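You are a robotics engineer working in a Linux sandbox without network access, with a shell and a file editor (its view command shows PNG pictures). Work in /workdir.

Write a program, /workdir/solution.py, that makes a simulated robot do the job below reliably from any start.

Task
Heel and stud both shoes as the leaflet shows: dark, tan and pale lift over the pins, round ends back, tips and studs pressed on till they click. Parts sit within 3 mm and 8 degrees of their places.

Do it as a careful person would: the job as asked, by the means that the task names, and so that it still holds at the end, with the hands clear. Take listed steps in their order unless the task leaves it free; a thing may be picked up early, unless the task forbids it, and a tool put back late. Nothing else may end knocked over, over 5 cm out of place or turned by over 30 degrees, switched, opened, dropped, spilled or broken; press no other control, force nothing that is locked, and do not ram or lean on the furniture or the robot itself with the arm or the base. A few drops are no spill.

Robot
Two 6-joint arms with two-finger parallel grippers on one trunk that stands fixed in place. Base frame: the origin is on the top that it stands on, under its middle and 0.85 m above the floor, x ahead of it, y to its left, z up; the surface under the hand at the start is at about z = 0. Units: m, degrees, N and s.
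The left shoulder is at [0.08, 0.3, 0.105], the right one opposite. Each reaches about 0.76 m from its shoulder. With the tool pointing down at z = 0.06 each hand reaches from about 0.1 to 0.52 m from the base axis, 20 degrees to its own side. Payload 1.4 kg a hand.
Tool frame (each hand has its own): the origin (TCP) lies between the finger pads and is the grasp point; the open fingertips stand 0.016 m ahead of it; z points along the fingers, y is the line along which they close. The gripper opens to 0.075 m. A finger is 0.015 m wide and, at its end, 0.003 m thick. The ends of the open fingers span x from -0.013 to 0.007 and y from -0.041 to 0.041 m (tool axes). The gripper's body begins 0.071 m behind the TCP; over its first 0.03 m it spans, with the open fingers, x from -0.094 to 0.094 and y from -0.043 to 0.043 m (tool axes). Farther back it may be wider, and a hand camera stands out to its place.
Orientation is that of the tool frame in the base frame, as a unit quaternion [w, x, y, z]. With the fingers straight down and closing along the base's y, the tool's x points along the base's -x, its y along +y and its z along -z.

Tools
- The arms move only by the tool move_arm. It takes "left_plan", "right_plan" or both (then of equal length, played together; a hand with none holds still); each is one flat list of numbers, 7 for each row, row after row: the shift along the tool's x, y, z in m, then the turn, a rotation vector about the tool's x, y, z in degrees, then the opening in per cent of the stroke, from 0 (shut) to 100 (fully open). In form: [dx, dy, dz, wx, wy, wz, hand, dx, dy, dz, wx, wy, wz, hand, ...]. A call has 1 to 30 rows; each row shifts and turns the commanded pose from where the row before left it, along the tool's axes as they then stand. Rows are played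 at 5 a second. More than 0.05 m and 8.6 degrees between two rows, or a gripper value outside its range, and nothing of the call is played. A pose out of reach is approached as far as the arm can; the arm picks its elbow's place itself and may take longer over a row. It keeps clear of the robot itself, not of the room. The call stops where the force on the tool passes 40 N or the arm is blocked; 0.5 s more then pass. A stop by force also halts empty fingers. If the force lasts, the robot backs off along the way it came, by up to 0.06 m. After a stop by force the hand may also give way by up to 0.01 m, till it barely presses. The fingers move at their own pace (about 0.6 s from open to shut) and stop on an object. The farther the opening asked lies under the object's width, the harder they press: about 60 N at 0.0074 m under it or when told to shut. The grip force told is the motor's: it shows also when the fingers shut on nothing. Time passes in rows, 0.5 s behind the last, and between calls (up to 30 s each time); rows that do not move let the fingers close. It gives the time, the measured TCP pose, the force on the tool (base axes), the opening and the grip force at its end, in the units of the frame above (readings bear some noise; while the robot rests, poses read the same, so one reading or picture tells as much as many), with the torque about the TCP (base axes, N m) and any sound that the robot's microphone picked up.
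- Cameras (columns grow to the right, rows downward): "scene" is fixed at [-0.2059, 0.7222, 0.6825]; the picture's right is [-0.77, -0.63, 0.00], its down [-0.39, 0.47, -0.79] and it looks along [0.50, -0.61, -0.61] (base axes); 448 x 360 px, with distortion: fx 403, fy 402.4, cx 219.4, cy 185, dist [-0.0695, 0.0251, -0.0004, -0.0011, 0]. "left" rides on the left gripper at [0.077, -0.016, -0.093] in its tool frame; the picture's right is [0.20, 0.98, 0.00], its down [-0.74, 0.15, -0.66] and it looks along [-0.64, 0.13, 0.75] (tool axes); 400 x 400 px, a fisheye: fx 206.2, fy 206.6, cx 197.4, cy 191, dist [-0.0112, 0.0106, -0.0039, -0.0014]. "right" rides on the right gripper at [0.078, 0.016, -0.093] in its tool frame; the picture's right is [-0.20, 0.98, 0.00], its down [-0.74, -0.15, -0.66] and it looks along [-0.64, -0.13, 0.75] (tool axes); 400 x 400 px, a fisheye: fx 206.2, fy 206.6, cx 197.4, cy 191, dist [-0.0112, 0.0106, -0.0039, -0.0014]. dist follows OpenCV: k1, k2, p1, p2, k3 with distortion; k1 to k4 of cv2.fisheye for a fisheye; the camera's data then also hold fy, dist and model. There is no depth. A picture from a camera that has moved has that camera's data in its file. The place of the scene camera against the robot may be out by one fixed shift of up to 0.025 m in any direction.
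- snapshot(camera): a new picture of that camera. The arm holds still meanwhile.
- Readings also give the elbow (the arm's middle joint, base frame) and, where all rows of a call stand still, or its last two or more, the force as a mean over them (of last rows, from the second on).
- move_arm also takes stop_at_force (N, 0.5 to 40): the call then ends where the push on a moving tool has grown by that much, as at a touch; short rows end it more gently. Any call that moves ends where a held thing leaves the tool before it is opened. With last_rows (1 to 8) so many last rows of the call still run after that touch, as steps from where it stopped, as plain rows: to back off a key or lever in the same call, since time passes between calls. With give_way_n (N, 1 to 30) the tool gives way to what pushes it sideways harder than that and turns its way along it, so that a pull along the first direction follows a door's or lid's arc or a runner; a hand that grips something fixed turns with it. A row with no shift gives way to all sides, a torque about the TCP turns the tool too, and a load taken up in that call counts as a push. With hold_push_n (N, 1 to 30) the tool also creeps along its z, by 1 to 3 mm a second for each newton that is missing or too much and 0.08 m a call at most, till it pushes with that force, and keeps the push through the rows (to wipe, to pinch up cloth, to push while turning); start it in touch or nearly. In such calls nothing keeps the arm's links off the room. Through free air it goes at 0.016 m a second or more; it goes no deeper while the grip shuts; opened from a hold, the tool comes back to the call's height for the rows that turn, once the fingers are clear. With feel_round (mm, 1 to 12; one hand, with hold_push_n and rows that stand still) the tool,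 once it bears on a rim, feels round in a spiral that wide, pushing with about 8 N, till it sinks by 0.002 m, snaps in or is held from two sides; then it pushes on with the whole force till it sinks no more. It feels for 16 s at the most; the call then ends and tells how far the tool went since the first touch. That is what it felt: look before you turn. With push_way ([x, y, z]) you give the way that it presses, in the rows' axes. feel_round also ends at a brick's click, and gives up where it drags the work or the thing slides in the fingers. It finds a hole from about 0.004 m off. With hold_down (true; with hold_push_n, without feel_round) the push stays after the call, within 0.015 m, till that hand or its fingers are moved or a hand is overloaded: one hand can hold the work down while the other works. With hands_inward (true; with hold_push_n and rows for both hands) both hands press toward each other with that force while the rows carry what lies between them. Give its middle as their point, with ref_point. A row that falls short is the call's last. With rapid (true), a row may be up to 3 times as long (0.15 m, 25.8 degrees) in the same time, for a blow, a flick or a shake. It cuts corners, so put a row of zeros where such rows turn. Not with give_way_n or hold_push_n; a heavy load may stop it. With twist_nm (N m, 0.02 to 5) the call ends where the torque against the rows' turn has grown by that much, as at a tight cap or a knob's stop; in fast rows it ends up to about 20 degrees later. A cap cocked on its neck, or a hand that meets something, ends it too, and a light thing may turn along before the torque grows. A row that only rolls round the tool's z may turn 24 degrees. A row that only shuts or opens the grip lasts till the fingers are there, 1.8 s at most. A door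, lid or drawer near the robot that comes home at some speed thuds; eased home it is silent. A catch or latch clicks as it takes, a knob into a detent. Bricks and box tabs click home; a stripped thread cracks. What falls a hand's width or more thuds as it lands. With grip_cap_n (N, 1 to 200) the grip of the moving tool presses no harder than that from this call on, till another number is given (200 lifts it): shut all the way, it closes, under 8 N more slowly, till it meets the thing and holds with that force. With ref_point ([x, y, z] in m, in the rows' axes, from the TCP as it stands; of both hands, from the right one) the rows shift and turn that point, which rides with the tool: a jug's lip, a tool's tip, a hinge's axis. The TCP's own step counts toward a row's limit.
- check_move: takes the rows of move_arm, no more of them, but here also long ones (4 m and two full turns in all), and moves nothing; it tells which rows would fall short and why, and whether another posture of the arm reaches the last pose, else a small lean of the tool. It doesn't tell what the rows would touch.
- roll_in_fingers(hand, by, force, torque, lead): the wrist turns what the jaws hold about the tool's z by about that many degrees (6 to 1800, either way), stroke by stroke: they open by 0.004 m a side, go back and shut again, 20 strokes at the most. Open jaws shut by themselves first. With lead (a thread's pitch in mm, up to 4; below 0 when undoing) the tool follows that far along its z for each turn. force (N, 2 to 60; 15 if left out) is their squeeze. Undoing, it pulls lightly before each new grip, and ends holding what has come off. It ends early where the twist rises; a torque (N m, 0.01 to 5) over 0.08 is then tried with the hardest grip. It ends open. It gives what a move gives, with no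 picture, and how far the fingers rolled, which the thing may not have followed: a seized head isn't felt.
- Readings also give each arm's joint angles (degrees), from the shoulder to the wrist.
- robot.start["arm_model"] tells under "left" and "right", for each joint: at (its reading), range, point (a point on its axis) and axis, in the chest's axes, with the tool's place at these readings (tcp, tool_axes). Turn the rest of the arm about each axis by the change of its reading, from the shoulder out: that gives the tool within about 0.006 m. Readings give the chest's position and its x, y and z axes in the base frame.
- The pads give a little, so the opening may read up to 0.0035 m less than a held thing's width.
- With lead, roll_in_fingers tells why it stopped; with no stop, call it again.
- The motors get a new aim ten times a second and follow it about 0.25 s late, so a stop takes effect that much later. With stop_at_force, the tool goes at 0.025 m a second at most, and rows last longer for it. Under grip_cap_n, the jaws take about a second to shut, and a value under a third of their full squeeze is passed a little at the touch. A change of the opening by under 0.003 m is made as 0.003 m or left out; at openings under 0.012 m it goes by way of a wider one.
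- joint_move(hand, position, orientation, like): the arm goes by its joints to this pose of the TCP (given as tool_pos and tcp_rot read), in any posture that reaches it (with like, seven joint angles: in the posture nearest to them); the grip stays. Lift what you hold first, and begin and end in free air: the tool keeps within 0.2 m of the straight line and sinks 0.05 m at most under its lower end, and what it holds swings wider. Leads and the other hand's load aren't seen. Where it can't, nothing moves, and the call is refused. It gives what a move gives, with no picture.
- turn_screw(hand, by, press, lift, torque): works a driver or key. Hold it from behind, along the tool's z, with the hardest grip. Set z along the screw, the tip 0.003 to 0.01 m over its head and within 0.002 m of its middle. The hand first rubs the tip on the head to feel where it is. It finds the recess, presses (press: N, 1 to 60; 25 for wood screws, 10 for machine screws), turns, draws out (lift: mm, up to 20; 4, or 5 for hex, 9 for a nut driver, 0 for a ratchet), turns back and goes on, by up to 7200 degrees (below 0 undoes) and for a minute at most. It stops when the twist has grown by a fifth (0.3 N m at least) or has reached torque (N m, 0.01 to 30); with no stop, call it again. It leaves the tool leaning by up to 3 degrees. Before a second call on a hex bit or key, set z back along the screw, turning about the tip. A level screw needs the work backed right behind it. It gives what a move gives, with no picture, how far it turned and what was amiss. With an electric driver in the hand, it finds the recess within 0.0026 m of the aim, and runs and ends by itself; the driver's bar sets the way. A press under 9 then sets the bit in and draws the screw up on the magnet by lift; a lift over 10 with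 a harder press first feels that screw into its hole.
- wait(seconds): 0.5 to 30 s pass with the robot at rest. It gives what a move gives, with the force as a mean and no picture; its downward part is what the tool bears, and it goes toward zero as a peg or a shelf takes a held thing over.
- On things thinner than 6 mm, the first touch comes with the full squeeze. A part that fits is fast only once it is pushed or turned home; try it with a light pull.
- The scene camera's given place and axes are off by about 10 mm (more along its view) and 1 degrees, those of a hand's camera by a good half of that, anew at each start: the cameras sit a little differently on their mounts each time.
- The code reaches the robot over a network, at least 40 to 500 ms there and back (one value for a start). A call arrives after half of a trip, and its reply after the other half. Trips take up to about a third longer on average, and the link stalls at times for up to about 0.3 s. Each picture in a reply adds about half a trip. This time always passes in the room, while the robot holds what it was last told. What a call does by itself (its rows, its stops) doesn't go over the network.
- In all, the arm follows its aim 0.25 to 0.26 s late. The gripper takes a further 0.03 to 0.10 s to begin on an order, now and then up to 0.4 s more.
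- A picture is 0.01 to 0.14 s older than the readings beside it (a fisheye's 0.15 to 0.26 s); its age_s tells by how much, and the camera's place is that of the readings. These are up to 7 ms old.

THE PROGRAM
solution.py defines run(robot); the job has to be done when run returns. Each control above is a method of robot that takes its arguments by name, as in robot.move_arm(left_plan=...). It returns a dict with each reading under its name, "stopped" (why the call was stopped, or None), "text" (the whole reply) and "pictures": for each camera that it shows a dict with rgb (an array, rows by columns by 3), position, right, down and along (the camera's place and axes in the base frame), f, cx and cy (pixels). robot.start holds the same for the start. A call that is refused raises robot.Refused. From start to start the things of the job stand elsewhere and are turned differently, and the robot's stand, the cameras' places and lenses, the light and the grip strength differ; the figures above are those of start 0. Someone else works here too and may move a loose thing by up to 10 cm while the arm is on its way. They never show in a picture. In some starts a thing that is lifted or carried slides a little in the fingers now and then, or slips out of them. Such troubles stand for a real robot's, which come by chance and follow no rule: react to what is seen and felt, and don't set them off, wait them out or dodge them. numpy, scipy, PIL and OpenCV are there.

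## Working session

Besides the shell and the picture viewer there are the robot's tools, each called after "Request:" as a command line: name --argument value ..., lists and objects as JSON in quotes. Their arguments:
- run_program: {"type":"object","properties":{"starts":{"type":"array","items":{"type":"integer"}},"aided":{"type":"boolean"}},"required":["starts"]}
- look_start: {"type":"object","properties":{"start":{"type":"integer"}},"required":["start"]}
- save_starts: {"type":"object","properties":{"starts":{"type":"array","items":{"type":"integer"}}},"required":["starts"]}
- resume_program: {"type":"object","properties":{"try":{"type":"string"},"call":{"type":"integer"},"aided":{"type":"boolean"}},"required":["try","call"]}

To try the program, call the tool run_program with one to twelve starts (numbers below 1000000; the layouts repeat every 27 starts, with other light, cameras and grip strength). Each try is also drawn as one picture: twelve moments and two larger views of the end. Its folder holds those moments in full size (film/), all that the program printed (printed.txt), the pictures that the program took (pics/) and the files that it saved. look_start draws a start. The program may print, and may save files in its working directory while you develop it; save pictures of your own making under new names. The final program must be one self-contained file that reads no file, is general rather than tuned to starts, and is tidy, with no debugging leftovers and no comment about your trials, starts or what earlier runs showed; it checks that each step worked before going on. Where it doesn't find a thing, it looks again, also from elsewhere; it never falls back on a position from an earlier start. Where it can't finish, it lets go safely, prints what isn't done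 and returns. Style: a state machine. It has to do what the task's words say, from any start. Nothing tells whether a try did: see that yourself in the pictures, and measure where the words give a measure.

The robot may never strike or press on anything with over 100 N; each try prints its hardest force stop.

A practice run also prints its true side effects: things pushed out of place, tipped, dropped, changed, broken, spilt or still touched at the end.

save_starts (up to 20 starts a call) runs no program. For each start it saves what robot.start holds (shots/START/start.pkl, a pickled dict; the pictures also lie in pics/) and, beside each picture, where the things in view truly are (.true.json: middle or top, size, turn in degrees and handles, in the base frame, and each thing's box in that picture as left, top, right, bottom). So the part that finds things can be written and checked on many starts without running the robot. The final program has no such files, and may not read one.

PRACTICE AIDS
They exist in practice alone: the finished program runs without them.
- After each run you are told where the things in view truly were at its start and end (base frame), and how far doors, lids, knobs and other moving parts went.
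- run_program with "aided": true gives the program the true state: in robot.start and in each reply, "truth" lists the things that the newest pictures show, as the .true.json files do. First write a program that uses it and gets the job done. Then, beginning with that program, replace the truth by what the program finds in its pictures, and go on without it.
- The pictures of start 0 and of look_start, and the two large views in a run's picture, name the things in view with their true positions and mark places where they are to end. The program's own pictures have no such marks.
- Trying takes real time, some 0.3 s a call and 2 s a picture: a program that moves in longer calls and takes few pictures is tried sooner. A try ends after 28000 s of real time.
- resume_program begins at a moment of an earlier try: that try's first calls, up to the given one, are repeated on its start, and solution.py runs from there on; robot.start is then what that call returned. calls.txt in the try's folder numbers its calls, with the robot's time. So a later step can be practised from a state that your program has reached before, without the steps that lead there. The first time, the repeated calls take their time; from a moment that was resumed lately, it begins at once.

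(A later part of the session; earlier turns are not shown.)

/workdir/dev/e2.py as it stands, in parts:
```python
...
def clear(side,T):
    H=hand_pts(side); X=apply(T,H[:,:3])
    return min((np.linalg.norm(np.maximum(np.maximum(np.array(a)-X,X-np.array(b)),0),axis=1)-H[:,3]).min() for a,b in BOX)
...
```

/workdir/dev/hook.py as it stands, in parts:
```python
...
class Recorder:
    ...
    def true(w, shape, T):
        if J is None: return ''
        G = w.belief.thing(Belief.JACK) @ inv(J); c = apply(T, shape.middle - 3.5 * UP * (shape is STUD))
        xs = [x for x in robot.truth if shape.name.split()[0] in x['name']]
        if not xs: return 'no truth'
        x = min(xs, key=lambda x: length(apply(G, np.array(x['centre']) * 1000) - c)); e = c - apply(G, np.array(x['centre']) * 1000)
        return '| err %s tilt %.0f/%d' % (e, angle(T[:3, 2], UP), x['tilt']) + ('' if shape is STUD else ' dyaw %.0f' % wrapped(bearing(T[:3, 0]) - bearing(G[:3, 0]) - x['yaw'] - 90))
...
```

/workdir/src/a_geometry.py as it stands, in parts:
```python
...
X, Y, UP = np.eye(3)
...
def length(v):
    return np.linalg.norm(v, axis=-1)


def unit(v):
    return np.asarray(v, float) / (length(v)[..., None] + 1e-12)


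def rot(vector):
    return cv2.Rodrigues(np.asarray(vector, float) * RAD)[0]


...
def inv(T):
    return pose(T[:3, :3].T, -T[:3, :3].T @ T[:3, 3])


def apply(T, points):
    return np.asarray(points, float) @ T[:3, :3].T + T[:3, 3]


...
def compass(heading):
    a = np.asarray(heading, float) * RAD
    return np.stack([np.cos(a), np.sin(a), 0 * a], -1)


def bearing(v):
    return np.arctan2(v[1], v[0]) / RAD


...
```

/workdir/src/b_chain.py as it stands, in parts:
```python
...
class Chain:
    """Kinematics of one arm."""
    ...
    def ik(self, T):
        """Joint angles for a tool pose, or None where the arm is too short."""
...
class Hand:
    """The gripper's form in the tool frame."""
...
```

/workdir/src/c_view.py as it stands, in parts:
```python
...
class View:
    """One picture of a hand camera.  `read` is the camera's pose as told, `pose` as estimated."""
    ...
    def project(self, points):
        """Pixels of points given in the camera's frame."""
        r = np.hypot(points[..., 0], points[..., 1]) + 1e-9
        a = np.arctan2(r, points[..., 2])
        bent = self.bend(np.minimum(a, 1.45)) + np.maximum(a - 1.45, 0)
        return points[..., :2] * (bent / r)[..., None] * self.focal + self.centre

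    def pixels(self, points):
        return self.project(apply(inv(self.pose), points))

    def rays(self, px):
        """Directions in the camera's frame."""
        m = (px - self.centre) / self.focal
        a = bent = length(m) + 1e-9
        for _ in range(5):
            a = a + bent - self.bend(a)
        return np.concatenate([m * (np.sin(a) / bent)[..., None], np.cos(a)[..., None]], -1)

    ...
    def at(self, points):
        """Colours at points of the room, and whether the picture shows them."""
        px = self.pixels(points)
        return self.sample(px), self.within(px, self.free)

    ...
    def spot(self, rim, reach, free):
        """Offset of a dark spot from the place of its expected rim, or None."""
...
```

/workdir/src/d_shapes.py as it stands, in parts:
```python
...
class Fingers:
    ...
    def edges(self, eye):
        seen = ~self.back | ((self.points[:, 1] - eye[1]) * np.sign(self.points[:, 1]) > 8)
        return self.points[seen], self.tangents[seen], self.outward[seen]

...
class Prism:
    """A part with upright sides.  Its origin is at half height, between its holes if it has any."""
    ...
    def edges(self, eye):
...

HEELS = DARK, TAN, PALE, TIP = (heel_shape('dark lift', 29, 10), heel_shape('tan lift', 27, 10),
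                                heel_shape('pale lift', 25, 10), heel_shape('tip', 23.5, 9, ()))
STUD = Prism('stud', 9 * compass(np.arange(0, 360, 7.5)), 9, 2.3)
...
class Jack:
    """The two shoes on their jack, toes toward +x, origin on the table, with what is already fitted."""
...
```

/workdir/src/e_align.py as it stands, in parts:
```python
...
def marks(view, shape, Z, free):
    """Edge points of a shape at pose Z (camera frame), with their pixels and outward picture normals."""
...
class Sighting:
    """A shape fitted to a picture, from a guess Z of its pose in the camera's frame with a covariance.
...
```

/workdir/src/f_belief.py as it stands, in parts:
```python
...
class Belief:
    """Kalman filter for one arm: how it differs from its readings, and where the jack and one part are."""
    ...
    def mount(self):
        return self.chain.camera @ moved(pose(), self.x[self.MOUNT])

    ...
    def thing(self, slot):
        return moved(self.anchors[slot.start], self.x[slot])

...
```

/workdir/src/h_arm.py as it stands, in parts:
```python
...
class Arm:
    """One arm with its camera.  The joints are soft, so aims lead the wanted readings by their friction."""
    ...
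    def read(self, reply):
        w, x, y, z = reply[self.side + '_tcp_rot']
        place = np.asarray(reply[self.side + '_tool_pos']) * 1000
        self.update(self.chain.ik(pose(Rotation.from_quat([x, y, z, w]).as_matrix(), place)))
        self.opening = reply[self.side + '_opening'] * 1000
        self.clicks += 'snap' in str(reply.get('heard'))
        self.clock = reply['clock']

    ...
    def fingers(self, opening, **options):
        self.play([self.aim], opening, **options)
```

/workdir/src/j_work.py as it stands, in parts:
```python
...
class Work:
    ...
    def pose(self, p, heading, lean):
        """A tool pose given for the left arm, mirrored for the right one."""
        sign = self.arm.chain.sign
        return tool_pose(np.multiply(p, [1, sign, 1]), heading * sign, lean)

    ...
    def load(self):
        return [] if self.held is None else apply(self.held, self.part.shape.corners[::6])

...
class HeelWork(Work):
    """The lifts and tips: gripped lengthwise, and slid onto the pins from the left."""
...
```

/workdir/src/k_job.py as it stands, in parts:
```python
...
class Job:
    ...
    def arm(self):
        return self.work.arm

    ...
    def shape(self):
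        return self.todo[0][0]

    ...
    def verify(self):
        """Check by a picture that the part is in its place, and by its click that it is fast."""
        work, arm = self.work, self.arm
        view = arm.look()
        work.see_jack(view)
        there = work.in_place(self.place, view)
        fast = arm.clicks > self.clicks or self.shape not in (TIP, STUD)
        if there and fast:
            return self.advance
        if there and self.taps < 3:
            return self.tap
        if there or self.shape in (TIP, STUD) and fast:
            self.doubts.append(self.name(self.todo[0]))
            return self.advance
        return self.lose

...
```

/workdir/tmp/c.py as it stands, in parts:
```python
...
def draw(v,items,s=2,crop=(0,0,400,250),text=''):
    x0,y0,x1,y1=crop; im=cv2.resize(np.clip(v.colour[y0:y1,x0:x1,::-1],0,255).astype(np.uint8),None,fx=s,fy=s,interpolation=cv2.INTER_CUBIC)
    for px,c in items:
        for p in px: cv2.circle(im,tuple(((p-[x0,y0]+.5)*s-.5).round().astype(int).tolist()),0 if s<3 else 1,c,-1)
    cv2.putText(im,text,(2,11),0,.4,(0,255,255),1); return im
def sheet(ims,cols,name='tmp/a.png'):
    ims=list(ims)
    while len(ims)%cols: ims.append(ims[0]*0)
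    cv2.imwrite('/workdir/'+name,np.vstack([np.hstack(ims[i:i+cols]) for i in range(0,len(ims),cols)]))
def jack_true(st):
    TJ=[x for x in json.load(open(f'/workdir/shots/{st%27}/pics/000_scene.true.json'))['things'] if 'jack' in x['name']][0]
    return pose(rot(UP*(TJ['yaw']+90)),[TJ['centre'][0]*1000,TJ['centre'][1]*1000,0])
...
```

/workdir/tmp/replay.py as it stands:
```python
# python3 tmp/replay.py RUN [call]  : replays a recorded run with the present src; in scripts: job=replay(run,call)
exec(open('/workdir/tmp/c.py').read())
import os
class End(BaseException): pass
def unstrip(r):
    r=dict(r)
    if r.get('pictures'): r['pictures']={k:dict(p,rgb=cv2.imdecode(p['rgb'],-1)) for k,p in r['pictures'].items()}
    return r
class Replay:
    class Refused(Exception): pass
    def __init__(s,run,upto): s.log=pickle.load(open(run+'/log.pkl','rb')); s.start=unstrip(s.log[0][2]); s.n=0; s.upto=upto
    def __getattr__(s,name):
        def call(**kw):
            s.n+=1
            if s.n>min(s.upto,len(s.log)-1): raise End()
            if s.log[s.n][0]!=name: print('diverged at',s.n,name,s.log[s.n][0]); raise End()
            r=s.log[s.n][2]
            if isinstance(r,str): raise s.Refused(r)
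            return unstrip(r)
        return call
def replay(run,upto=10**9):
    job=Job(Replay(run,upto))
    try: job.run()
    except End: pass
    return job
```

```bash
cd /workdir && grep -n -A32 "^CARRY" runs/020_start0/verbose.txt | cut -c1-200 | head -60; echo ------; grep -n -A28 "^CARRY" runs/020_start24/verbose.txt | cut -c1-200 | head -60; grep -n -B4 -A3 STOPPED runs/020_start*/verbose.txt | cut -c1-260 | head -40
```

```text
181:CARRY t=290 call=174 todo=16
182-   measure True 0.61/27/h0/s0.7 0.60/24/h0/s1.6 #178 open 55.9 [ 1.7  3.8 17.2] slant 20
183-   jack True 0.83/57/h4/s0.9 #178 held at [-0.1  0.5 49.5] | err [ 1.1 -1.7 -0.5] tilt 0/0 dyaw 0
184-FIT t=302 call=178 todo=16
185-   measure True 0.59/26/h0/s0.4 0.59/26/h0/s0.3 #180 open 55.9 [ 1.8  3.9 17.4] slant 20
186-   jack True 0.79/62/h4/s2.1 #180 held at [-1.   1.1 37.7] | err [ 1.3 -2.1 -0.3] tilt 0/0 dyaw -0
187-   measure True 0.58/26/h0/s0.4 0.58/26/h0/s0.3 #182 open 55.9 [ 1.8  4.  17.6] slant 20
188-   jack True 0.82/64/h4/s2.1 #182 held at [ 0.3  0.9 38. ] | err [ 1.6 -1.3 -1. ] tilt 0/1 dyaw -0
189-   measure True 0.60/27/h0/s0.4 0.60/27/h0/s0.4 #184 open 55.9 [ 1.6  4.  17.7] slant 20
190-   jack True 0.81/63/h4/s0.8 #184 held at [ 0. -0. 38.] | err [ 1.3 -2.2 -1. ] tilt 0/0 dyaw 0
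191-   wobble (3.5, 3) [ 0.4 -1.3 -2. ]
192-   thread False (0, 0) [-0.4 -1.4 31.6] | err [-0.2 -2.5 -0.4] tilt 1/2 dyaw -1
193-   measure True 0.58/26/h0/s0.7 0.65/26/h0/s1.8 #189 open 55.9 [ 1.3  4.  17.7] slant 20
194-FIT t=316 call=189 todo=16
195-   measure True 0.60/26/h0/s0.3 0.60/26/h0/s0.3 #191 open 55.9 [ 1.2  4.  17.7] slant 20
196-   jack True 0.82/64/h4/s0.9 #191 held at [ 0.6  0.5 37.9] | err [ 1.9 -1.7 -1.1] tilt 0/1 dyaw -0
197-   wobble (3.5, 3) [ 0.  -1.5 -1.3]
198-   thread False (0, 0) [ 0.1 -0.5 32.3] | err [ 1.4 -2.7 -0.7] tilt 2/2 dyaw 0
199-   measure True 0.61/27/h0/s2.4 0.67/30/h0/s1.2 #196 open 55.9 [ 0.7  4.1 17.3] slant 17
200-FIT t=326 call=196 todo=16
201-   measure True 0.69/31/h0/s2.0 0.71/32/h0/s0.5 #198 open 55.9 [ 1.2  4.1 17.7] slant 19
202-   jack True 0.83/60/h4/s0.7 #198 held at [ 0.9  2.7 37.1] | err [ 1.2 -2.5 -0.9] tilt 2/2 dyaw 0
203-   measure True 0.63/27/h0/s0.4 0.63/27/h0/s0.2 #200 open 55.9 [ 1.   4.1 17.6] slant 19
204-   jack True 0.82/63/h4/s1.0 #200 held at [-0.4  1.9 38. ] | err [ 1.9 -2.3 -1. ] tilt 0/0 dyaw -0
205-   wobble (3.5, 3) [ 0.8 -2.3 -1.4]
206-   thread False (1.8, 0) [ 0.2 -0.5 32. ] | err [ 1.5 -2.7 -1. ] tilt 2/2 dyaw -0
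207-   measure True 0.63/26/h0/s2.3 0.66/27/h0/s1.0 #205 open 55.9 [ 0.4  4.1 17.1] slant 17
208-FIT t=338 call=205 todo=16
209-   measure True 0.63/27/h0/s1.2 0.64/28/h0/s0.4 #207 open 55.9 [ 0.8  4.1 17.3] slant 18
210-   jack True 0.85/61/h4/s0.6 #207 held at [ 0.5 -1.6 37.4] | err [ 1.8 -1.8 -0.6] tilt 1/2 dyaw -0
211-   thread True (-1.8, 0) [ 2.  -2.8 -0.5] | err [ 2.2 -3.  -0.5] tilt 1/1 dyaw 0
212-SEAT t=344 call=209 todo=16
213-VERIFY t=347 call=211 todo=16
------
runs/020_start0/verbose.txt-146-   locate False 1.00/55/h0/s1.0 #140 [310.4 266.6  11.8] off [-0.3 -0.5 16.8] | err [-0.  -0.1 -1.1] tilt 0/0 dyaw -0
runs/020_start0/verbose.txt-147-FORGET t=230 call=140 todo=16
runs/020_start0/verbose.txt-148-CHOOSE t=230 call=140 todo=16
runs/020_start0/verbose.txt-149-SEARCH t=230 call=140 todo=16
runs/020_start0/verbose.txt:150:   STOPPED move_arm stopped in row 22 (left hand): the force on the tool passed its limit at 40 N (the readings are from after the stop); the commanded pose is now the measured one
runs/020_start0/verbose.txt-151-RECOVER t=236 call=141 todo=16
runs/020_start0/verbose.txt-152-SURVEY t=239 call=143 todo=16
runs/020_start0/verbose.txt-153-   stock #146 ta(261,347|-18)x3 pa(221,260|1)x3 ta(388,261|-0)x3 ti(268,439|134)x3 pa(391,357|-0)x3 ti(350,458|-1)x3 da(163,411|-86)x1 da(312,266|-7)x1
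--
runs/020_start0/verbose.txt-336-   locate False 0.98/56/h0/s1.0 #311 [310.5 266.5  11.6] off [-1.7  1.1 17.1] | err [ 0.9 -1.5 -1.3] tilt 0/0 dyaw -0
runs/020_start0/verbose.txt-337-FORGET t=529 call=311 todo=15
runs/020_start0/verbose.txt-338-CHOOSE t=529 call=311 todo=15
runs/020_start0/verbose.txt-339-SEARCH t=529 call=311 todo=15
runs/020_start0/verbose.txt:340:   STOPPED move_arm stopped in row 22 (left hand): the force on the tool passed its limit at 40 N (the readings are from after the stop); the commanded pose is now the measured one
runs/020_start0/verbose.txt-341-RECOVER t=535 call=312 todo=15
runs/020_start0/verbose.txt-342-SURVEY t=538 call=314 todo=15
runs/020_start0/verbose.txt-343-   stock #317 ta(261,347|-17)x3 pa(221,260|1)x3 ta(388,261|-0)x3 ti(268,439|134)x3 pa(390,358|-0)x3 ti(350,458|-1)x2 da(311,266|-7)x1
```

```bash
cd /workdir && cat > tmp/t.py <<'E'
exec(open('tmp/replay.py').read())
ims=[]
hk=heel_kinds
def heel_kinds(view,T):
    r=hk(view,T)
    import inspect
    if inspect.stack()[1].function in('locate','in_place'):
        face = np.vstack([f * TIP.rim for f in (0.85, 0.7)] + [np.outer(np.arange(-15, 16, 3), Y)]) + 5 * UP
        c,seen=view.at(apply(T,face)); ty=np.median(c[seen],0)
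        print([s.name for s in r],'seen %.2f'%seen.mean(),ty,'spread %.1f lim %.1f light %.0f'%(np.percentile(length(c[seen]-ty),85),0.12*length(ty)+10,view.light))
        if len(ims)<8: ims.append(draw(view,[(view.pixels(apply(T,face)),(0,255,0))],1,(60,60,360,260),str([s.name for s in r])))
    return r
job=replay('runs/020_start0',80)
sheet(ims,4)
E
python3 tmp/t.py
```

```text
[] seen 1.00 [80.23 58.69 47.4 ] spread 23.9 lim 23.2 light 161
['dark lift'] seen 1.00 [85.59 65.83 56.  ] spread 21.2 lim 24.6 light 163
[] seen 1.00 [73.46 58.1  50.36] spread 24.1 lim 22.8 light 161
[] seen 1.00 [87.4  63.44 51.17] spread 24.6 lim 24.3 light 176
['dark lift'] seen 1.00 [82.35 59.58 48.16] spread 22.5 lim 23.5 light 170
['dark lift'] seen 1.00 [61.94 41.47 31.18] spread 12.0 lim 19.7 light 156
['dark lift'] seen 1.00 [56.24 37.28 27.29] spread 8.3 lim 18.7 light 155
['dark lift'] seen 1.00 [54.33 35.94 26.77] spread 7.7 lim 18.5 light 151
['dark lift'] seen 1.00 [54.43 36.01 26.51] spread 8.1 lim 18.5 light 152
[] seen 1.00 [64.73 44.17 34.34] spread 25.4 lim 20.3 light 147
['dark lift'] seen 1.00 [78.69 55.1  42.66] spread 16.8 lim 22.6 light 170
[] seen 1.00 [54.54 35.81 26.4 ] spread 21.6 lim 18.4 light 159
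['dark lift'] seen 1.00 [68.39 47.5  36.42] spread 16.3 lim 20.9 light 156
[] seen 1.00 [53.46 34.95 25.72] spread 20.8 lim 18.3 light 156
```

View /workdir/tmp/a.png

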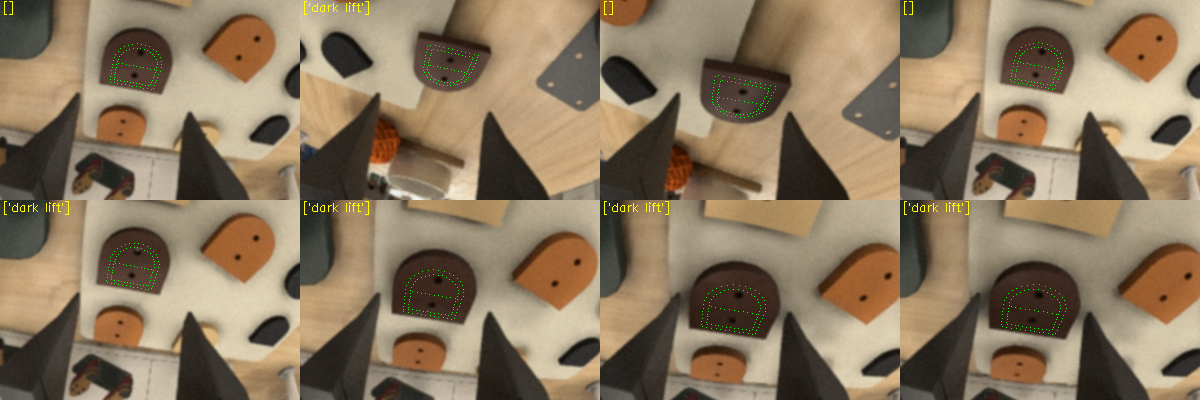

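```bash
cd /workdir && cat > tmp/t.py <<'E'
exec(open('tmp/replay.py').read())
ims=[]
m=HeelWork.measure
def measure(s,view):
    r=m(s,view); n=s.arm.robot.n
    if n in (54,174,178,184,207):
        Z=inv(s.belief.mount())@s.held
        p,px,nn=marks(view,s.part.shape,Z,view.free)
        off,st=view.edges(px,nn,2,s.part.shape.contrast)
        items=[(px[st>0]+nn[st>0]*off[st>0,None],(0,255,0)),(px,(0,0,255))]+[(view.project(apply(Z,b)),(255,255,0)) for b in s.part.shape.bores]
        items+=[(view.project(apply(inv(s.belief.mount()),f[:12])),(255,0,255)) for f in Hand.fingers(s.arm.opening)]
        ims.append(draw(view,items,3,(100,110,300,260),str(n))); print(n,s.held[:3,3],s.belief.x[Belief.MOUNT],np.sqrt(np.diag(s.belief.P))[Belief.MOUNT])
    return r
HeelWork.measure=measure
job=replay('runs/020_start0',210)
sheet(ims[:4],2)
L=job.arm.robot.log
ch=Chain('left')
# path of call 141
r=L[139][2]; w,x,y,z=r['left_tcp_rot']; T=pose(Rotation.from_quat([x,y,z,w]).as_matrix(),np.array(r['left_tool_pos'])*1000)
print(ch.ik(T))
for k,row in enumerate(np.reshape(L[141][1]['left_plan'],(-1,7))):
    T=T@pose(rot(row[3:6]),row[:3]*1000); print(k+1,T[:3,3],ch.ik(T))
r=L[141][2]; print({k:v for k,v in r.items() if k.startswith('left')})
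E
python3 tmp/t.py
```

```text
54 [ 6.73  1.07 14.7 ] [ 3.17  0.12 -5.55 -0.39  0.11 -0.01] [1.4  3.03 1.54 0.21 0.37 0.4 ]
174 [ 1.77  3.62 17.11] [ 3.42 -0.9  -5.38 -0.51  0.14 -0.  ] [1.28 2.67 1.44 0.19 0.36 0.39]
178 [ 1.72  3.84 17.23] [ 3.42 -0.9  -5.38 -0.51  0.14 -0.  ] [1.28 2.67 1.44 0.19 0.36 0.39]
184 [ 1.58  4.   17.66] [ 3.34 -1.13 -5.23 -0.57  0.2   0.07] [1.27 2.47 1.24 0.17 0.34 0.38]
207 [ 0.8   4.06 17.28] [ 3.26 -0.75 -5.44 -0.57  0.21  0.1 ] [1.26 2.29 1.16 0.16 0.34 0.38]
[  2.3   -2.23 124.97  55.1   69.03 -93.57]
1 [321.97 271.03  76.03] [  2.34  -4.59 119.3   62.07  69.03 -93.54]
2 [321.15 270.95 102.21] [  2.36  -5.57 114.18  68.16  69.03 -93.51]
3 [320.32 270.87 128.32] [  2.39  -5.94 108.58  74.13  69.03 -93.48]
4 [320.07 270.77 151.32] [  2.41  -4.99 102.44  80.04  69.03 -93.45]
5 [319.53 270.68 177.3 ] [  2.44  -4.19  95.72  85.96  69.03 -93.42]
6 [342.59 273.17 205.62] [  1.73  -2.78  88.3   86.51  69.02 -93.43]
7 [368.64 272.22 237.  ] [  1.76  -0.71  79.99  86.53  69.02 -94.13]
8 [352.68 265.77 232.01] [  4.77  -2.13  81.88  86.51  71.92 -84.14]
9 [341.5  259.74 230.15] [  7.12  -2.82  82.6   86.5   73.94 -74.67]
10 [330.36 253.4  228.73] [  9.48  -3.51  83.33  86.49  75.95 -65.2 ]
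11 [319.38 246.72 227.64] [ 11.83  -4.2   84.05  86.48  77.97 -55.73]
12 [308.66 239.71 226.8 ] [ 14.19  -4.89  84.77  86.47  79.98 -46.26]
13 [298.34 232.37 226.14] [ 16.54  -5.58  85.5   86.47  82.   -36.79]
14 [288.49 224.73 225.58] [ 18.9   -6.26  86.22  86.47  84.01 -27.31]
15 [279.22 216.83 225.04] [ 21.25  -6.95  86.94  86.47  86.02 -17.84]
16 [270.61 208.72 224.49] [23.61 -7.63 87.66 86.47 88.03 -8.37]
17 [262.72 200.47 223.9 ] [25.97 -8.31 88.38 86.48 90.04  1.1 ]
18 [239.7  211.8  197.27] [ 25.9  -10.33  96.5   86.47  90.01   1.11]
19 [237.31 212.59 170.79] [ 25.98 -11.73 103.87  81.16  90.     1.19]
20 [237.84 212.54 152.19] [ 25.93 -12.29 108.59  77.    89.99   1.14]
21 [237.71 212.69 144.15] [ 25.91 -12.53 110.62  75.21  89.99   1.12]
22 [237.71 212.69 144.15] [ 25.91 -12.53 110.62  75.21  89.99   1.12]
{'left_tool_pos': [0.239, 0.211, 0.1529], 'left_tcp_rot': [0.049, 0.214, 0.975, -0.023], 'left_force': [-0.2, 1.2, 0.6], 'left_moment': [-0.11, 0.01, 0.01], 'left_opening': 0.0746, 'left_grasp_force': 0.1, 'left_joint angles': [25.2, -11.2, 0.0, 107.6, 77.6, 88.7, 0.5], 'left_elbow': [0.0309, 0.313, 0.3641], "left joints allow a turn about the tool's z of": [130.0, -130.0]}
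```

View /workdir/tmp/a.png

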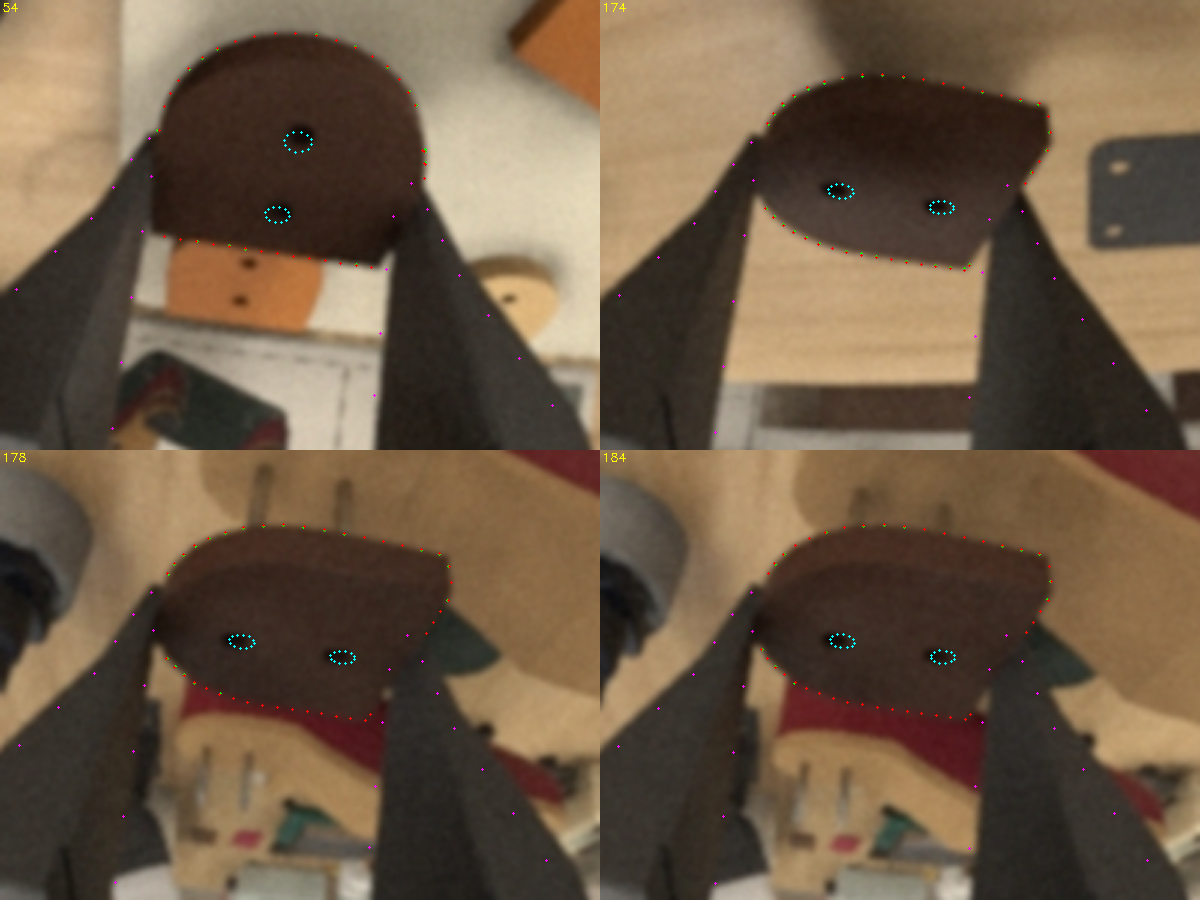

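```bash
cd /workdir && cat > tmp/t.py <<'E'
exec(open('tmp/replay.py').read())
R=[]
f=Arm.follow
def follow(s,path,grip=None):
    q0=s.q.copy(); f(s,path,grip); R.append((path[-1]-q0,s.aim-s.q,s.q-path[-1],s.way.copy(),len(path)))
Arm.follow=follow
A=[]
an=Arm.anchor
def anchor(s):
    q0=s.q.copy(); an(s); A.append((s.q-q0,s.aim-s.q,s.way.copy()))
Arm.anchor=anchor
for run,n in (('runs/020_start0',330),('runs/020_start24',150)):
    R.clear();A.clear()
    job=replay(run,n)
    print(run,len(R),'lag',job.arm.lag.tolist() and job.arm.lag)
    d,l,e,w,k=(np.array(x) for x in zip(*R))
    for j in range(6):
        o=''
        for sg in (-1,1):
            for lo,hi in ((0.12,1),(1,10),(10,999)):
                m=(w[:,j]*sg>0)&(abs(d[:,j])>lo)&(abs(d[:,j])<hi)
                o+='| %2d %5.2f %4.2f '%(m.sum(),np.mean(l[m,j]) if m.any() else 0,np.std(l[m,j]) if m.any() else 0)
        print(j+1,o)
    d,l,w=(np.array(x) for x in zip(*A))
    print('anchor move rms',np.sqrt((d**2).mean(0)))
    for sg in (-1,1): print(' after anchor',[ '%.2f/%.2f'%(l[w[:,j]*sg>.5,j].mean(),l[w[:,j]*sg>.5,j].std()) for j in range(6)])
E
python3 tmp/t.py 2>&1 | grep -v Warn
```

```text
runs/020_start0 115 lag [[-0.14 -0.22 -0.61 -0.31 -0.36 -0.23]
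 [ 0.24  0.52  0.45  0.38  0.56  0.2 ]]
1 | 10 -0.13 0.15 |  4 -0.43 0.27 | 28 -0.11 0.20 | 22  0.15 0.15 | 13  0.29 0.15 | 29  0.20 0.29 
2 |  5  0.24 0.54 | 30  0.32 0.59 |  8 -0.17 0.44 |  6  0.56 0.23 | 58  0.45 0.21 |  4  0.38 0.11 
3 |  3 -0.41 0.51 |  9 -0.62 0.13 |  3 -0.42 0.18 |  6  1.05 0.69 | 63  0.60 0.40 | 31  1.30 0.74 
4 |  8 -0.56 0.58 | 41 -0.49 0.43 | 50 -0.83 0.53 |  0  0.00 0.00 | 11  0.36 0.10 |  1  0.73 0.00 
5 | 10 -0.94 1.71 |  6 -0.15 0.20 | 26 -0.39 0.20 | 11  0.33 0.18 |  6  0.33 0.12 | 22  0.49 0.29 
6 |  6 -0.14 0.20 |  4 -0.01 0.17 | 27 -0.24 0.35 | 18  0.20 0.21 | 21  0.32 0.23 | 24  0.16 0.26 
anchor move rms [0.11 0.15 0.15 0.14 0.07 0.11]
 after anchor ['-0.16/0.14', '0.36/0.55', '-0.33/0.33', '-0.66/0.56', '-0.32/0.23', '-0.21/0.26']
 after anchor ['0.22/0.24', '0.35/0.17', '0.90/0.68', '0.27/0.19', '0.36/0.26', '0.20/0.24']
runs/020_start24 47 lag [[-0.43 -0.42 -0.7  -0.36 -0.37 -0.2 ]
 [ 0.26  0.64  0.49  0.42  0.26  0.3 ]]
1 |  1 -0.03 0.00 |  3 -0.17 0.10 | 15 -0.34 0.16 |  3  0.33 0.09 |  0  0.00 0.00 | 22  0.23 0.12 
2 |  0  0.00 0.00 |  3 -0.49 0.13 | 22 -0.43 0.16 |  1 -0.14 0.00 |  8  0.39 0.19 | 12  0.65 0.21 
3 |  0  0.00 0.00 |  5 -0.63 0.11 | 11 -0.74 0.28 |  1  0.90 0.00 |  8  0.56 0.18 | 22  0.49 0.16 
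4 |  2 -0.33 0.33 | 17 -0.14 0.67 | 13 -0.53 0.14 |  0  0.00 0.00 |  4  0.40 0.10 | 11  0.46 0.21 
5 | 11 -0.46 0.38 |  0  0.00 0.00 | 16 -0.39 0.17 |  5  0.31 0.47 |  1  0.24 0.00 | 12  0.33 0.15 
6 |  1 -0.37 0.00 |  9  0.28 0.17 | 16 -0.42 0.20 |  2  0.44 0.01 |  3  0.31 0.10 | 12  0.34 0.15 
anchor move rms [0.06 0.07 0.12 0.1  0.05 0.08]
 after anchor ['-0.29/0.15', '-0.40/0.16', '-0.62/0.27', '-0.33/0.36', '-0.44/0.27', '-0.22/0.33']
 after anchor ['0.21/0.10', '0.48/0.27', '0.45/0.14', '0.40/0.22', '0.25/0.29', '0.32/0.14']
```

```bash
cd /workdir && cat > tmp/t.py <<'E'
exec(open('tmp/replay.py').read())
V={}
m=HeelWork.measure
def measure(s,view):
    r=m(s,view); n=s.arm.robot.n
    V[n]=(view,s.held.copy(),s.belief.mount(),s.arm.tool,s.belief.thing(Belief.JACK)); return r
HeelWork.measure=measure
job=replay('runs/020_start0',210)
pickle.dump({k:(v[0].__dict__,*v[1:]) for k,v in V.items()},open('tmp/held.pkl','wb'))
view,held,M,tool,J=V[184]
Z=inv(M)@held
np.set_printoptions(precision=0)
for b in DARK.bores:
    rim=view.project(apply(Z,b)); c=rim.mean(0).round().astype(int); print(rim.mean(0).tolist(), view.spot(rim,2,view.free))
    print(view.grey[c[1]-5:c[1]+6,c[0]-8:c[0]+9].round().astype(int), view.free[c[1]-5:c[1]+6,c[0]-8:c[0]+9].mean())
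ims=[]
for n in (178,184):
    view,held,M,tool,J=V[n]
    ZJ=inv(view.pose)@J
    p,px,nn=marks(view,job.jack,ZJ,view.free); off,st=view.edges(px,nn,2,job.jack.contrast)
    pins=[np.array([[Jack.PINS+dx,s*Jack.SPAN,z] for z in (105,122,140)]) for dx in (-11.5,11.5) for s in (1,-1)]
    ims.append(draw(view,[(px[st>0]+nn[st>0]*off[st>0,None],(0,255,0)),(px,(255,0,0))]+[(view.project(apply(ZJ,p)),(0,255,255)) for p in pins],3,(20,20,400,250),str(n)))
sheet(ims[:1],1)
E
python3 tmp/t.py
```

```text
[180.30416919828258, 173.3000202140764] [-3. -0.]
[[46 47 48 50 50 49 48 46 46 47 48 49 48 48 48 49 48]
 [45 46 47 48 47 46 47 46 46 46 47 49 47 46 47 48 49]
 [44 45 43 40 38 37 39 41 42 44 46 49 48 48 47 49 51]
 [43 40 34 28 25 24 25 27 32 38 43 47 49 49 48 49 51]
 [41 36 27 17 14 12 12 14 20 30 39 44 47 49 48 48 50]
 [42 35 25 14  9  7  9 11 14 23 34 42 46 49 49 50 50]
 [42 37 28 21 15 14 14 15 18 26 35 42 45 47 47 48 48]
 [43 41 35 29 27 27 27 29 32 35 38 42 44 46 47 48 46]
 [46 46 41 36 34 36 37 39 41 42 42 44 45 46 46 45 45]
 [45 45 43 40 39 42 44 44 44 44 45 47 47 47 46 45 45]
 [43 43 42 41 42 44 46 45 44 46 46 47 46 46 46 44 45]] 1.0
[213.78639058167923, 178.5865908153617] [-3. -0.]
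[[46 45 48 48 46 46 45 45 46 44 43 44 45 44 42 40 40]
 [47 46 44 42 40 40 40 42 44 44 43 46 45 44 43 42 43]
 [47 43 36 33 31 31 32 34 37 40 42 44 45 44 44 44 46]
 [46 39 30 22 21 22 23 26 29 33 38 42 44 44 46 48 48]
 [45 36 27 19 16 17 18 20 23 29 36 42 44 44 46 48 48]
 [44 37 31 25 22 20 21 22 24 29 37 42 43 44 44 47 47]
 [45 41 38 36 32 29 29 30 31 36 39 42 45 46 45 45 45]
 [46 45 45 44 41 38 37 38 39 41 42 44 46 46 44 43 44]
 [46 45 45 47 47 45 44 43 43 43 44 46 48 46 43 43 44]
 [46 45 44 45 48 48 46 46 44 43 43 46 47 47 46 46 46]
 [46 45 45 46 48 48 46 46 44 43 43 46 47 48 49 48 46]] 1.0
```

View /workdir/tmp/a.png

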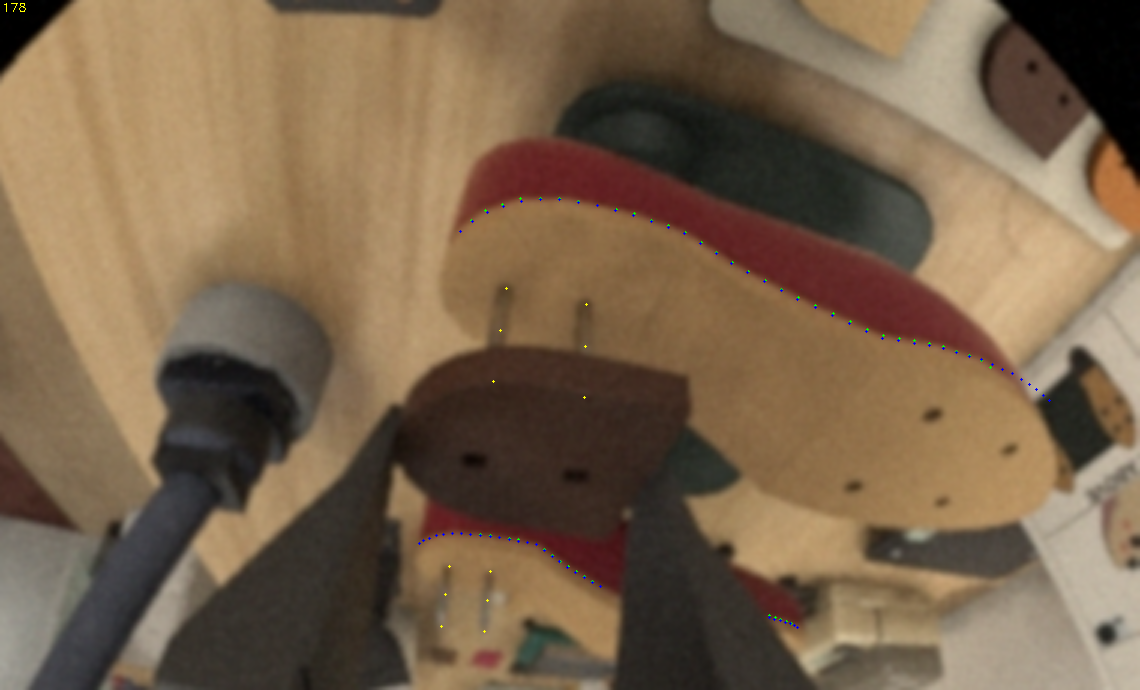

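```bash
cd /workdir && cat > tmp/t.py <<'E'
exec(open('tmp/replay.py').read())
R=[]
si=Sighting.__init__
def init(s,view,shape,*a,**k):
    si(s,view,shape,*a,**k)
    if shape in (DARK,TAN,PALE) and s.share>.85 and s.count>35:
        b=shape.bores; shape.bores=[]
        t=Sighting.__new__(Sighting); si(t,view,shape,s.Z,np.diag([3,3,3,2,2,2])**2.); shape.bores=b
        eye=inv(t.Z)[:3,3]; o=[]
        for rim in b:
            px=view.project(apply(t.Z,rim)); off=view.spot(px,4,view.free)
            if off is None: return
            d=inv(t.Z)[:3,:3]@view.rays(px.mean(0)+off); p=eye+d*(5-eye[2])/d[2]; o+=list(p[:2])
        R.append((shape.name,*o,*unit(eye),length(eye)))
Sighting.__init__=init
for run,n in (('runs/020_start0',200),('runs/020_start24',150)):
    job=replay(run,n)
for nm in ('dark lift','tan lift','pale lift'):
    A=np.array([r[1:] for r in R if r[0]==nm]); print(nm,len(A),np.median(A,0),A.std(0))
    X_=np.c_[np.ones(len(A)),A[:,4:6]]
    for k in range(4): print('  ',np.linalg.lstsq(X_,A[:,k],rcond=None)[0])
E
python3 tmp/t.py; grep -h -A8 '"dark\|"tan\|"pale\|"tip' shots/0/pics/000_left.true.json | tr -d ' \n' | cut -c1-900
```

```text
dark lift 111 [-13.44   0.11  10.     0.1   -0.11   0.12   0.75 174.86] [ 0.3   0.24  0.29  0.24  0.47  0.39  0.09 52.97]
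   [-13.4    0.36  -0.1 ]
   [ 0.09  0.1  -0.02]
   [10.12  0.28 -0.39]
   [ 0.11 -0.09  0.03]
tan lift 64 [-13.31  -0.21  10.04  -0.02  -0.35  -0.06   0.81 235.54] [ 0.4   0.3   0.3   0.25  0.31  0.4   0.11 53.01]
   [-13.1    1.08  -0.08]
   [-0.21 -0.06  0.64]
   [10.25  0.68  0.16]
   [-0.14 -0.16  0.4 ]
pale lift 39 [-12.67  -0.56  10.28  -0.48  -0.43  -0.09   0.88 250.17] [ 2.2   0.96  2.14  0.79  0.43  0.32  0.09 24.56]
   [-12.65   6.06  -4.36]
   [-1.25 -3.15  4.45]
   [11.35  5.16 -0.97]
   [-1.16 -3.11  3.79]
{"time_s":0.0,"things":[{"name":"shoejack","centre":[0.235,0.058,0.07],"size":[0.281,0.235,0.14],"yaw":-90.0,"tilt":0,"foot_top_z":[0.0,0.14],"box":[-26,-36,137,117]},{"name":"darkheellift","centre":[0.171,0.415,0.01],"size":[0.058,0.057,0.01],"yaw":-176.0,"tilt":11,"foot_top_z":[0.0,0.021],"box":[301,-25,364,16]},{"name":"tanheellift","centre":[0.268,0.351,0.013],"size":[0.054,0.055,0.01],"yaw":-106.0,"tilt":0,"foot_top_z":[0.008,0.018],"box":[228,-5,307,64]},{"name":"paleheellift","centre":[0.395,0.363,0.013],"size":[0.05,0.053,0.01],"yaw":-90.0,"tilt":0,"foot_top_z":[0.008,0.018],"box":[223,108,273,157]},{"name":"darkheellift","centre":[0.309,0.268,0.013],"size":[0.058,0.057,0.01],"yaw":-90.0,"tilt":0,"foot_top_z":[0.008,0.018],"box":[147,14,212,74]},{"name":"tanheellift","centre":[0.394,0.268,0.013],"size":[0.054,0.055,0.01],"yaw":-90.0,"tilt":0,"foot_top_z":[0.008,0.018],"box":[143,
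```

```bash
cd /workdir && cat > tmp/t.py <<'E'
exec(open('tmp/replay.py').read())
S=[]
si=Sighting.__init__
def init(s,view,shape,*a,**k):
    si(s,view,shape,*a,**k)
    if shape in HEELS and s.share>.85 and s.count>35: S.append((view.__dict__,HEELS.index(shape),s.Z))
Sighting.__init__=init
for run,n in (('runs/020_start0',200),('runs/020_start24',150)):
    job=replay(run,n)
pickle.dump(S,open('tmp/sights.pkl','wb'))
E
python3 tmp/t.py
cat > tmp/t2.py <<'E'
exec(open('tmp/c.py').read())
S=pickle.load(open('tmp/sights.pkl','rb'))
def mk(d): v=View.__new__(View); v.__dict__=d; return v
def test(k,b,bz,sh):
    R0,H=[(29,10),(27,10),(25,10),(23.5,9)][k]
    arc=compass(np.linspace(90,270,25))*(R0-b)+sh*X
    P=Prism('x',np.vstack([arc,[[28+sh-b,-R0+b,0],[28+sh-b,R0-b,0]]]),H-2*bz,4.0,())
    P.contrast=HEELS[k].contrast
    O=[];res={}
    for d,kk,Z in S:
        if kk!=k: continue
        view=mk(d); t=Sighting(view,P,Z@pose(p=[-2-sh,0,0]),np.diag([3,3,3,2,2,2])**2.); eye=inv(t.Z)[:3,3]; o=[]
        p,px,nn=marks(view,P,t.Z,view.free); off,st=view.edges(px,nn,2,P.contrast); q=apply(inv(t.Z),p)
        for qq,oo,ss,pp in zip(q,off,st,p):
            if ss>0: res.setdefault((int(np.round(bearing(qq)/15)*15),int(np.sign(qq[2])) if abs(qq[2])>3 else 0),[]).append(oo*length(pp)/206)
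        for rim in HEELS[k].bores:
            px=view.project(apply(t.Z,rim)); off=view.spot(px,4,view.free)
            if off is None: break
            d=inv(t.Z)[:3,:3]@view.rays(px.mean(0)+off); p=eye+d*(5-eye[2])/d[2]; o+=list(p[:2])
        if len(o)==4: O.append(o+[length(eye)])
    O=np.array(O)
    if len(O): print(k,b,bz,len(O),'near',np.median(O[O[:,4]<170],0) if (O[:,4]<170).any() else '','far',np.median(O[O[:,4]>170],0))
    return res
for k in (0,1):
  for b,bz in ((0,0),(.3,.3),(.5,0),(0.3,.6)): r=test(k,b,bz,-.4)
for k in (0,1,3):
  r=test(k,.3,.3,-.4)
  for z in (1,-1): print(z,' '.join('%d:%.1f'%(a,np.median(v)) for (a,zz),v in sorted(r.items()) if zz==z and len(v)>8))
E
python3 tmp/t2.py
```

```text
0 0 0 111 near [-11.84   0.02  11.52   0.02 148.25] far [-11.82   0.15  11.63   0.12 176.22]
0 0.3 0.3 111 near [-11.68   0.01  11.27   0.01 146.7 ] far [-11.69   0.12  11.52   0.13 174.58]
0 0.5 0 111 near [-11.71   0.03  11.32   0.09 146.29] far [-11.73   0.14  11.5    0.13 174.32]
0 0.3 0.6 111 near [-11.6    0.03  11.2   -0.04 146.54] far [-11.68   0.13  11.49   0.15 174.38]
1 0 0 64 near [-11.37   0.01  12.14   0.09 144.59] far [-11.73  -0.28  11.61  -0.05 249.98]
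1 0.3 0.3 64 near [-11.16   0.11  12.04   0.18 143.22] far [-11.67  -0.25  11.51  -0.04 249.69]
1 0.5 0 64 near [-11.2    0.01  11.92   0.09 142.64] far [-11.63  -0.3   11.53  -0.06 249.24]
1 0.3 0.6 64 near [-11.09   0.21  12.05   0.27 142.89] far [-11.65  -0.26  11.48  -0.05 249.43]
0 0.3 0.3 111 near [-11.68   0.01  11.27   0.01 146.7 ] far [-11.69   0.12  11.52   0.13 174.58]
1 -180:0.2 -165:0.1 -150:0.1 -135:0.1 -120:0.0 -105:0.1 -90:0.2 -75:0.2 -60:0.2 -45:0.1 -30:0.1 -15:0.1 0:0.1 15:0.1 30:0.1 45:0.1 60:0.2 75:0.2 90:0.1 105:0.0 120:0.1 135:0.1 150:0.2 165:0.2 180:0.1
-1 -180:0.2 -165:0.2 -150:0.1 -135:0.0 -120:-0.0 -105:0.1 -90:0.4 -75:0.4 -60:0.4 -45:0.1 -30:0.2 -15:0.3 0:0.3 15:0.4 30:0.1 45:0.1 60:0.1 75:0.1 90:0.1 105:0.1 120:0.0 135:-0.0 150:0.0 165:0.1 180:0.1
1 0.3 0.3 64 near [-11.16   0.11  12.04   0.18 143.22] far [-11.67  -0.25  11.51  -0.04 249.69]
1 -180:0.1 -165:0.1 -150:0.2 -135:0.1 -120:0.1 -105:0.1 -90:0.2 -75:0.2 -60:0.2 -45:0.1 -30:0.2 -15:0.2 0:0.2 15:0.3 30:0.2 45:0.2 60:0.3 75:0.3 90:0.2 105:0.1 120:-0.0 135:0.1 150:0.1 165:0.0
-1 -180:0.2 -165:0.2 -150:0.2 -135:0.1 -120:0.1 -105:0.2 -90:0.2 -75:0.2 -60:0.2 -45:0.1 -30:0.1 -15:0.0 0:0.0 15:0.0 30:0.1 45:0.0 60:0.2 75:0.2 90:0.2 105:0.2 120:0.2 135:0.2 150:0.3 165:0.2
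1 -180:0.1 -165:0.1 -150:0.1 -135:0.1 -120:0.1 -105:0.1 -90:0.2 -75:0.2 -60:0.2 -45:0.1 -30:-0.1 -15:0.1 0:0.1 15:0.1 30:0.0 45:-0.1 60:-0.1 75:-0.1 90:-0.2 105:-0.3 120:-0.4 135:-0.3 150:0.1 165:0.1 180:0.1
-1 -180:-0.1 -165:-0.2 -150:-0.3 -135:-0.3 -120:-0.2 -105:-0.3 -90:-0.2 -75:-0.1 -60:-0.1 -45:-0.2 -30:0.1 -15:0.2 0:0.2 15:0.2 30:0.1 45:0.1 60:0.1 75:0.1 90:0.1 105:0.0 120:0.1 135:0.2 150:0.2 165:0.0 180:-0.0
```

```bash
cd /workdir && cat > tmp/t.py <<'E'
exec(open('tmp/c.py').read())
def walk(o):
    if isinstance(o,dict):
        if 'truth' in o and o['truth']: yield o['truth']
        else:
            for v in o.values():
                if isinstance(v,(dict,list,tuple)): yield from walk(v)
    elif isinstance(o,(list,tuple)):
        for v in o:
            if isinstance(v,(dict,list,tuple)): yield from walk(v)
from collections import Counter
for f in sorted(glob.glob('runs/*/log.pkl')):
    try: L=pickle.load(open(f,'rb'))
    except Exception as e: continue
    st=int(f.split('start')[1].split('/')[0]); J=inv(jack_true(st)); C=Counter()
    for tr in walk(L):
        for x in tr:
            c=apply(J,np.array(x['centre'])*1000)
            if ('lift' in x['name'] or 'tip' in x['name']) and c[2]>100 and c[2]<141.5 and abs(c[0]+86)<8 and abs(abs(c[1])-100)<5: C[(x['name'][:5],*np.round(c,1),tuple(x['size']))]+=1
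    if C: print(f,[ (k[0],float(k[1]),float(k[2]),float(k[3]),n) for k,n in C.most_common(12)])
print({x['name']:x['size'] for x in json.load(open('shots/0/pics/000_scene.true.json'))['things']})
E
python3 tmp/t.py; sed -n 213,218p runs/020_start0/verbose.txt | cut -c1-200; ls runs/020_start0 runs/017_start0
```

```text
runs/010_start0/log.pkl [('dark ', -88.0, 100.0, 110.0, 63), ('tan h', -87.0, 100.0, 120.0, 39), ('pale ', -86.0, 100.0, 130.0, 5), ('dark ', -88.0, 100.0, 138.0, 2), ('dark ', -88.0, 100.0, 111.0, 2), ('tan h', -87.0, 100.0, 136.0, 2), ('tan h', -87.0, 100.0, 140.0, 1)]
runs/011_start0/log.pkl [('dark ', -88.0, 100.0, 110.0, 124), ('pale ', -86.0, 100.0, 130.0, 124), ('tan h', -88.0, 100.0, 120.0, 96), ('tan h', -87.0, 100.0, 120.0, 28)]
runs/012_start0/log.pkl [('dark ', -88.0, 100.0, 110.0, 178), ('tan h', -88.0, 100.0, 120.0, 178), ('pale ', -86.0, 100.0, 130.0, 178)]
runs/013_start0/log.pkl [('dark ', -88.0, 100.0, 110.0, 26), ('tan h', -88.0, 100.0, 120.0, 26), ('pale ', -86.0, 100.0, 130.0, 26)]
runs/014_start0/log.pkl [('dark ', -88.0, 100.0, 110.0, 40), ('tan h', -88.0, 100.0, 120.0, 40), ('pale ', -86.0, 100.0, 130.0, 40)]
runs/015_start0/log.pkl [('dark ', -88.0, 100.0, 110.0, 54), ('tan h', -88.0, 100.0, 120.0, 54), ('pale ', -86.0, 100.0, 130.0, 54)]
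runs/016_start0/log.pkl [('dark ', -88.0, 100.0, 110.0, 121), ('tan h', -87.0, 100.0, 120.0, 121), ('pale ', -87.0, 100.0, 130.0, 121)]
runs/017_start0/log.pkl [('dark ', -88.0, 100.0, 110.0, 143), ('pale ', -86.0, 100.0, 130.0, 143), ('rubbe', -86.0, 100.0, 140.0, 105), ('tan h', -87.0, 100.0, 120.0, 103), ('tan h', -88.0, 100.0, 120.0, 40), ('rubbe', -86.0, 100.0, 141.0, 12), ('rubbe', -85.0, 100.0, 141.0, 1)]
runs/020_start0/log.pkl [('dark ', -89.0, 100.0, 110.0, 177), ('dark ', -89.0, 100.0, 135.0, 1)]
{'shoe jack': [0.281, 0.235, 0.14], 'dark heel lift': [0.058, 0.057, 0.01], 'tan heel lift': [0.054, 0.055, 0.01], 'pale heel lift': [0.05, 0.053, 0.01], 'rubber heel tip': [0.047, 0.052, 0.009], 'sole stud': [0.018, 0.018, 0.016]}
VERIFY t=347 call=211 todo=16
   jack True 0.86/61/h4/s0.7 #212
   in_place True 0.74/42/h0/s1.4 #212 | err [ 0.3 -0.2  0. ] tilt 0/0 dyaw 0
ADVANCE t=347 call=212 todo=16
CHOOSE t=347 call=212 todo=15
SEARCH t=347 call=212 todo=15
runs/017_start0:
calls.txt
film
film.png
log.pkl
pics
printed.txt
solution.py
verbose.txt

runs/020_start0:
calls.txt
film
film.png
log.pkl
pics
printed.txt
solution.py
verbose.txt
```

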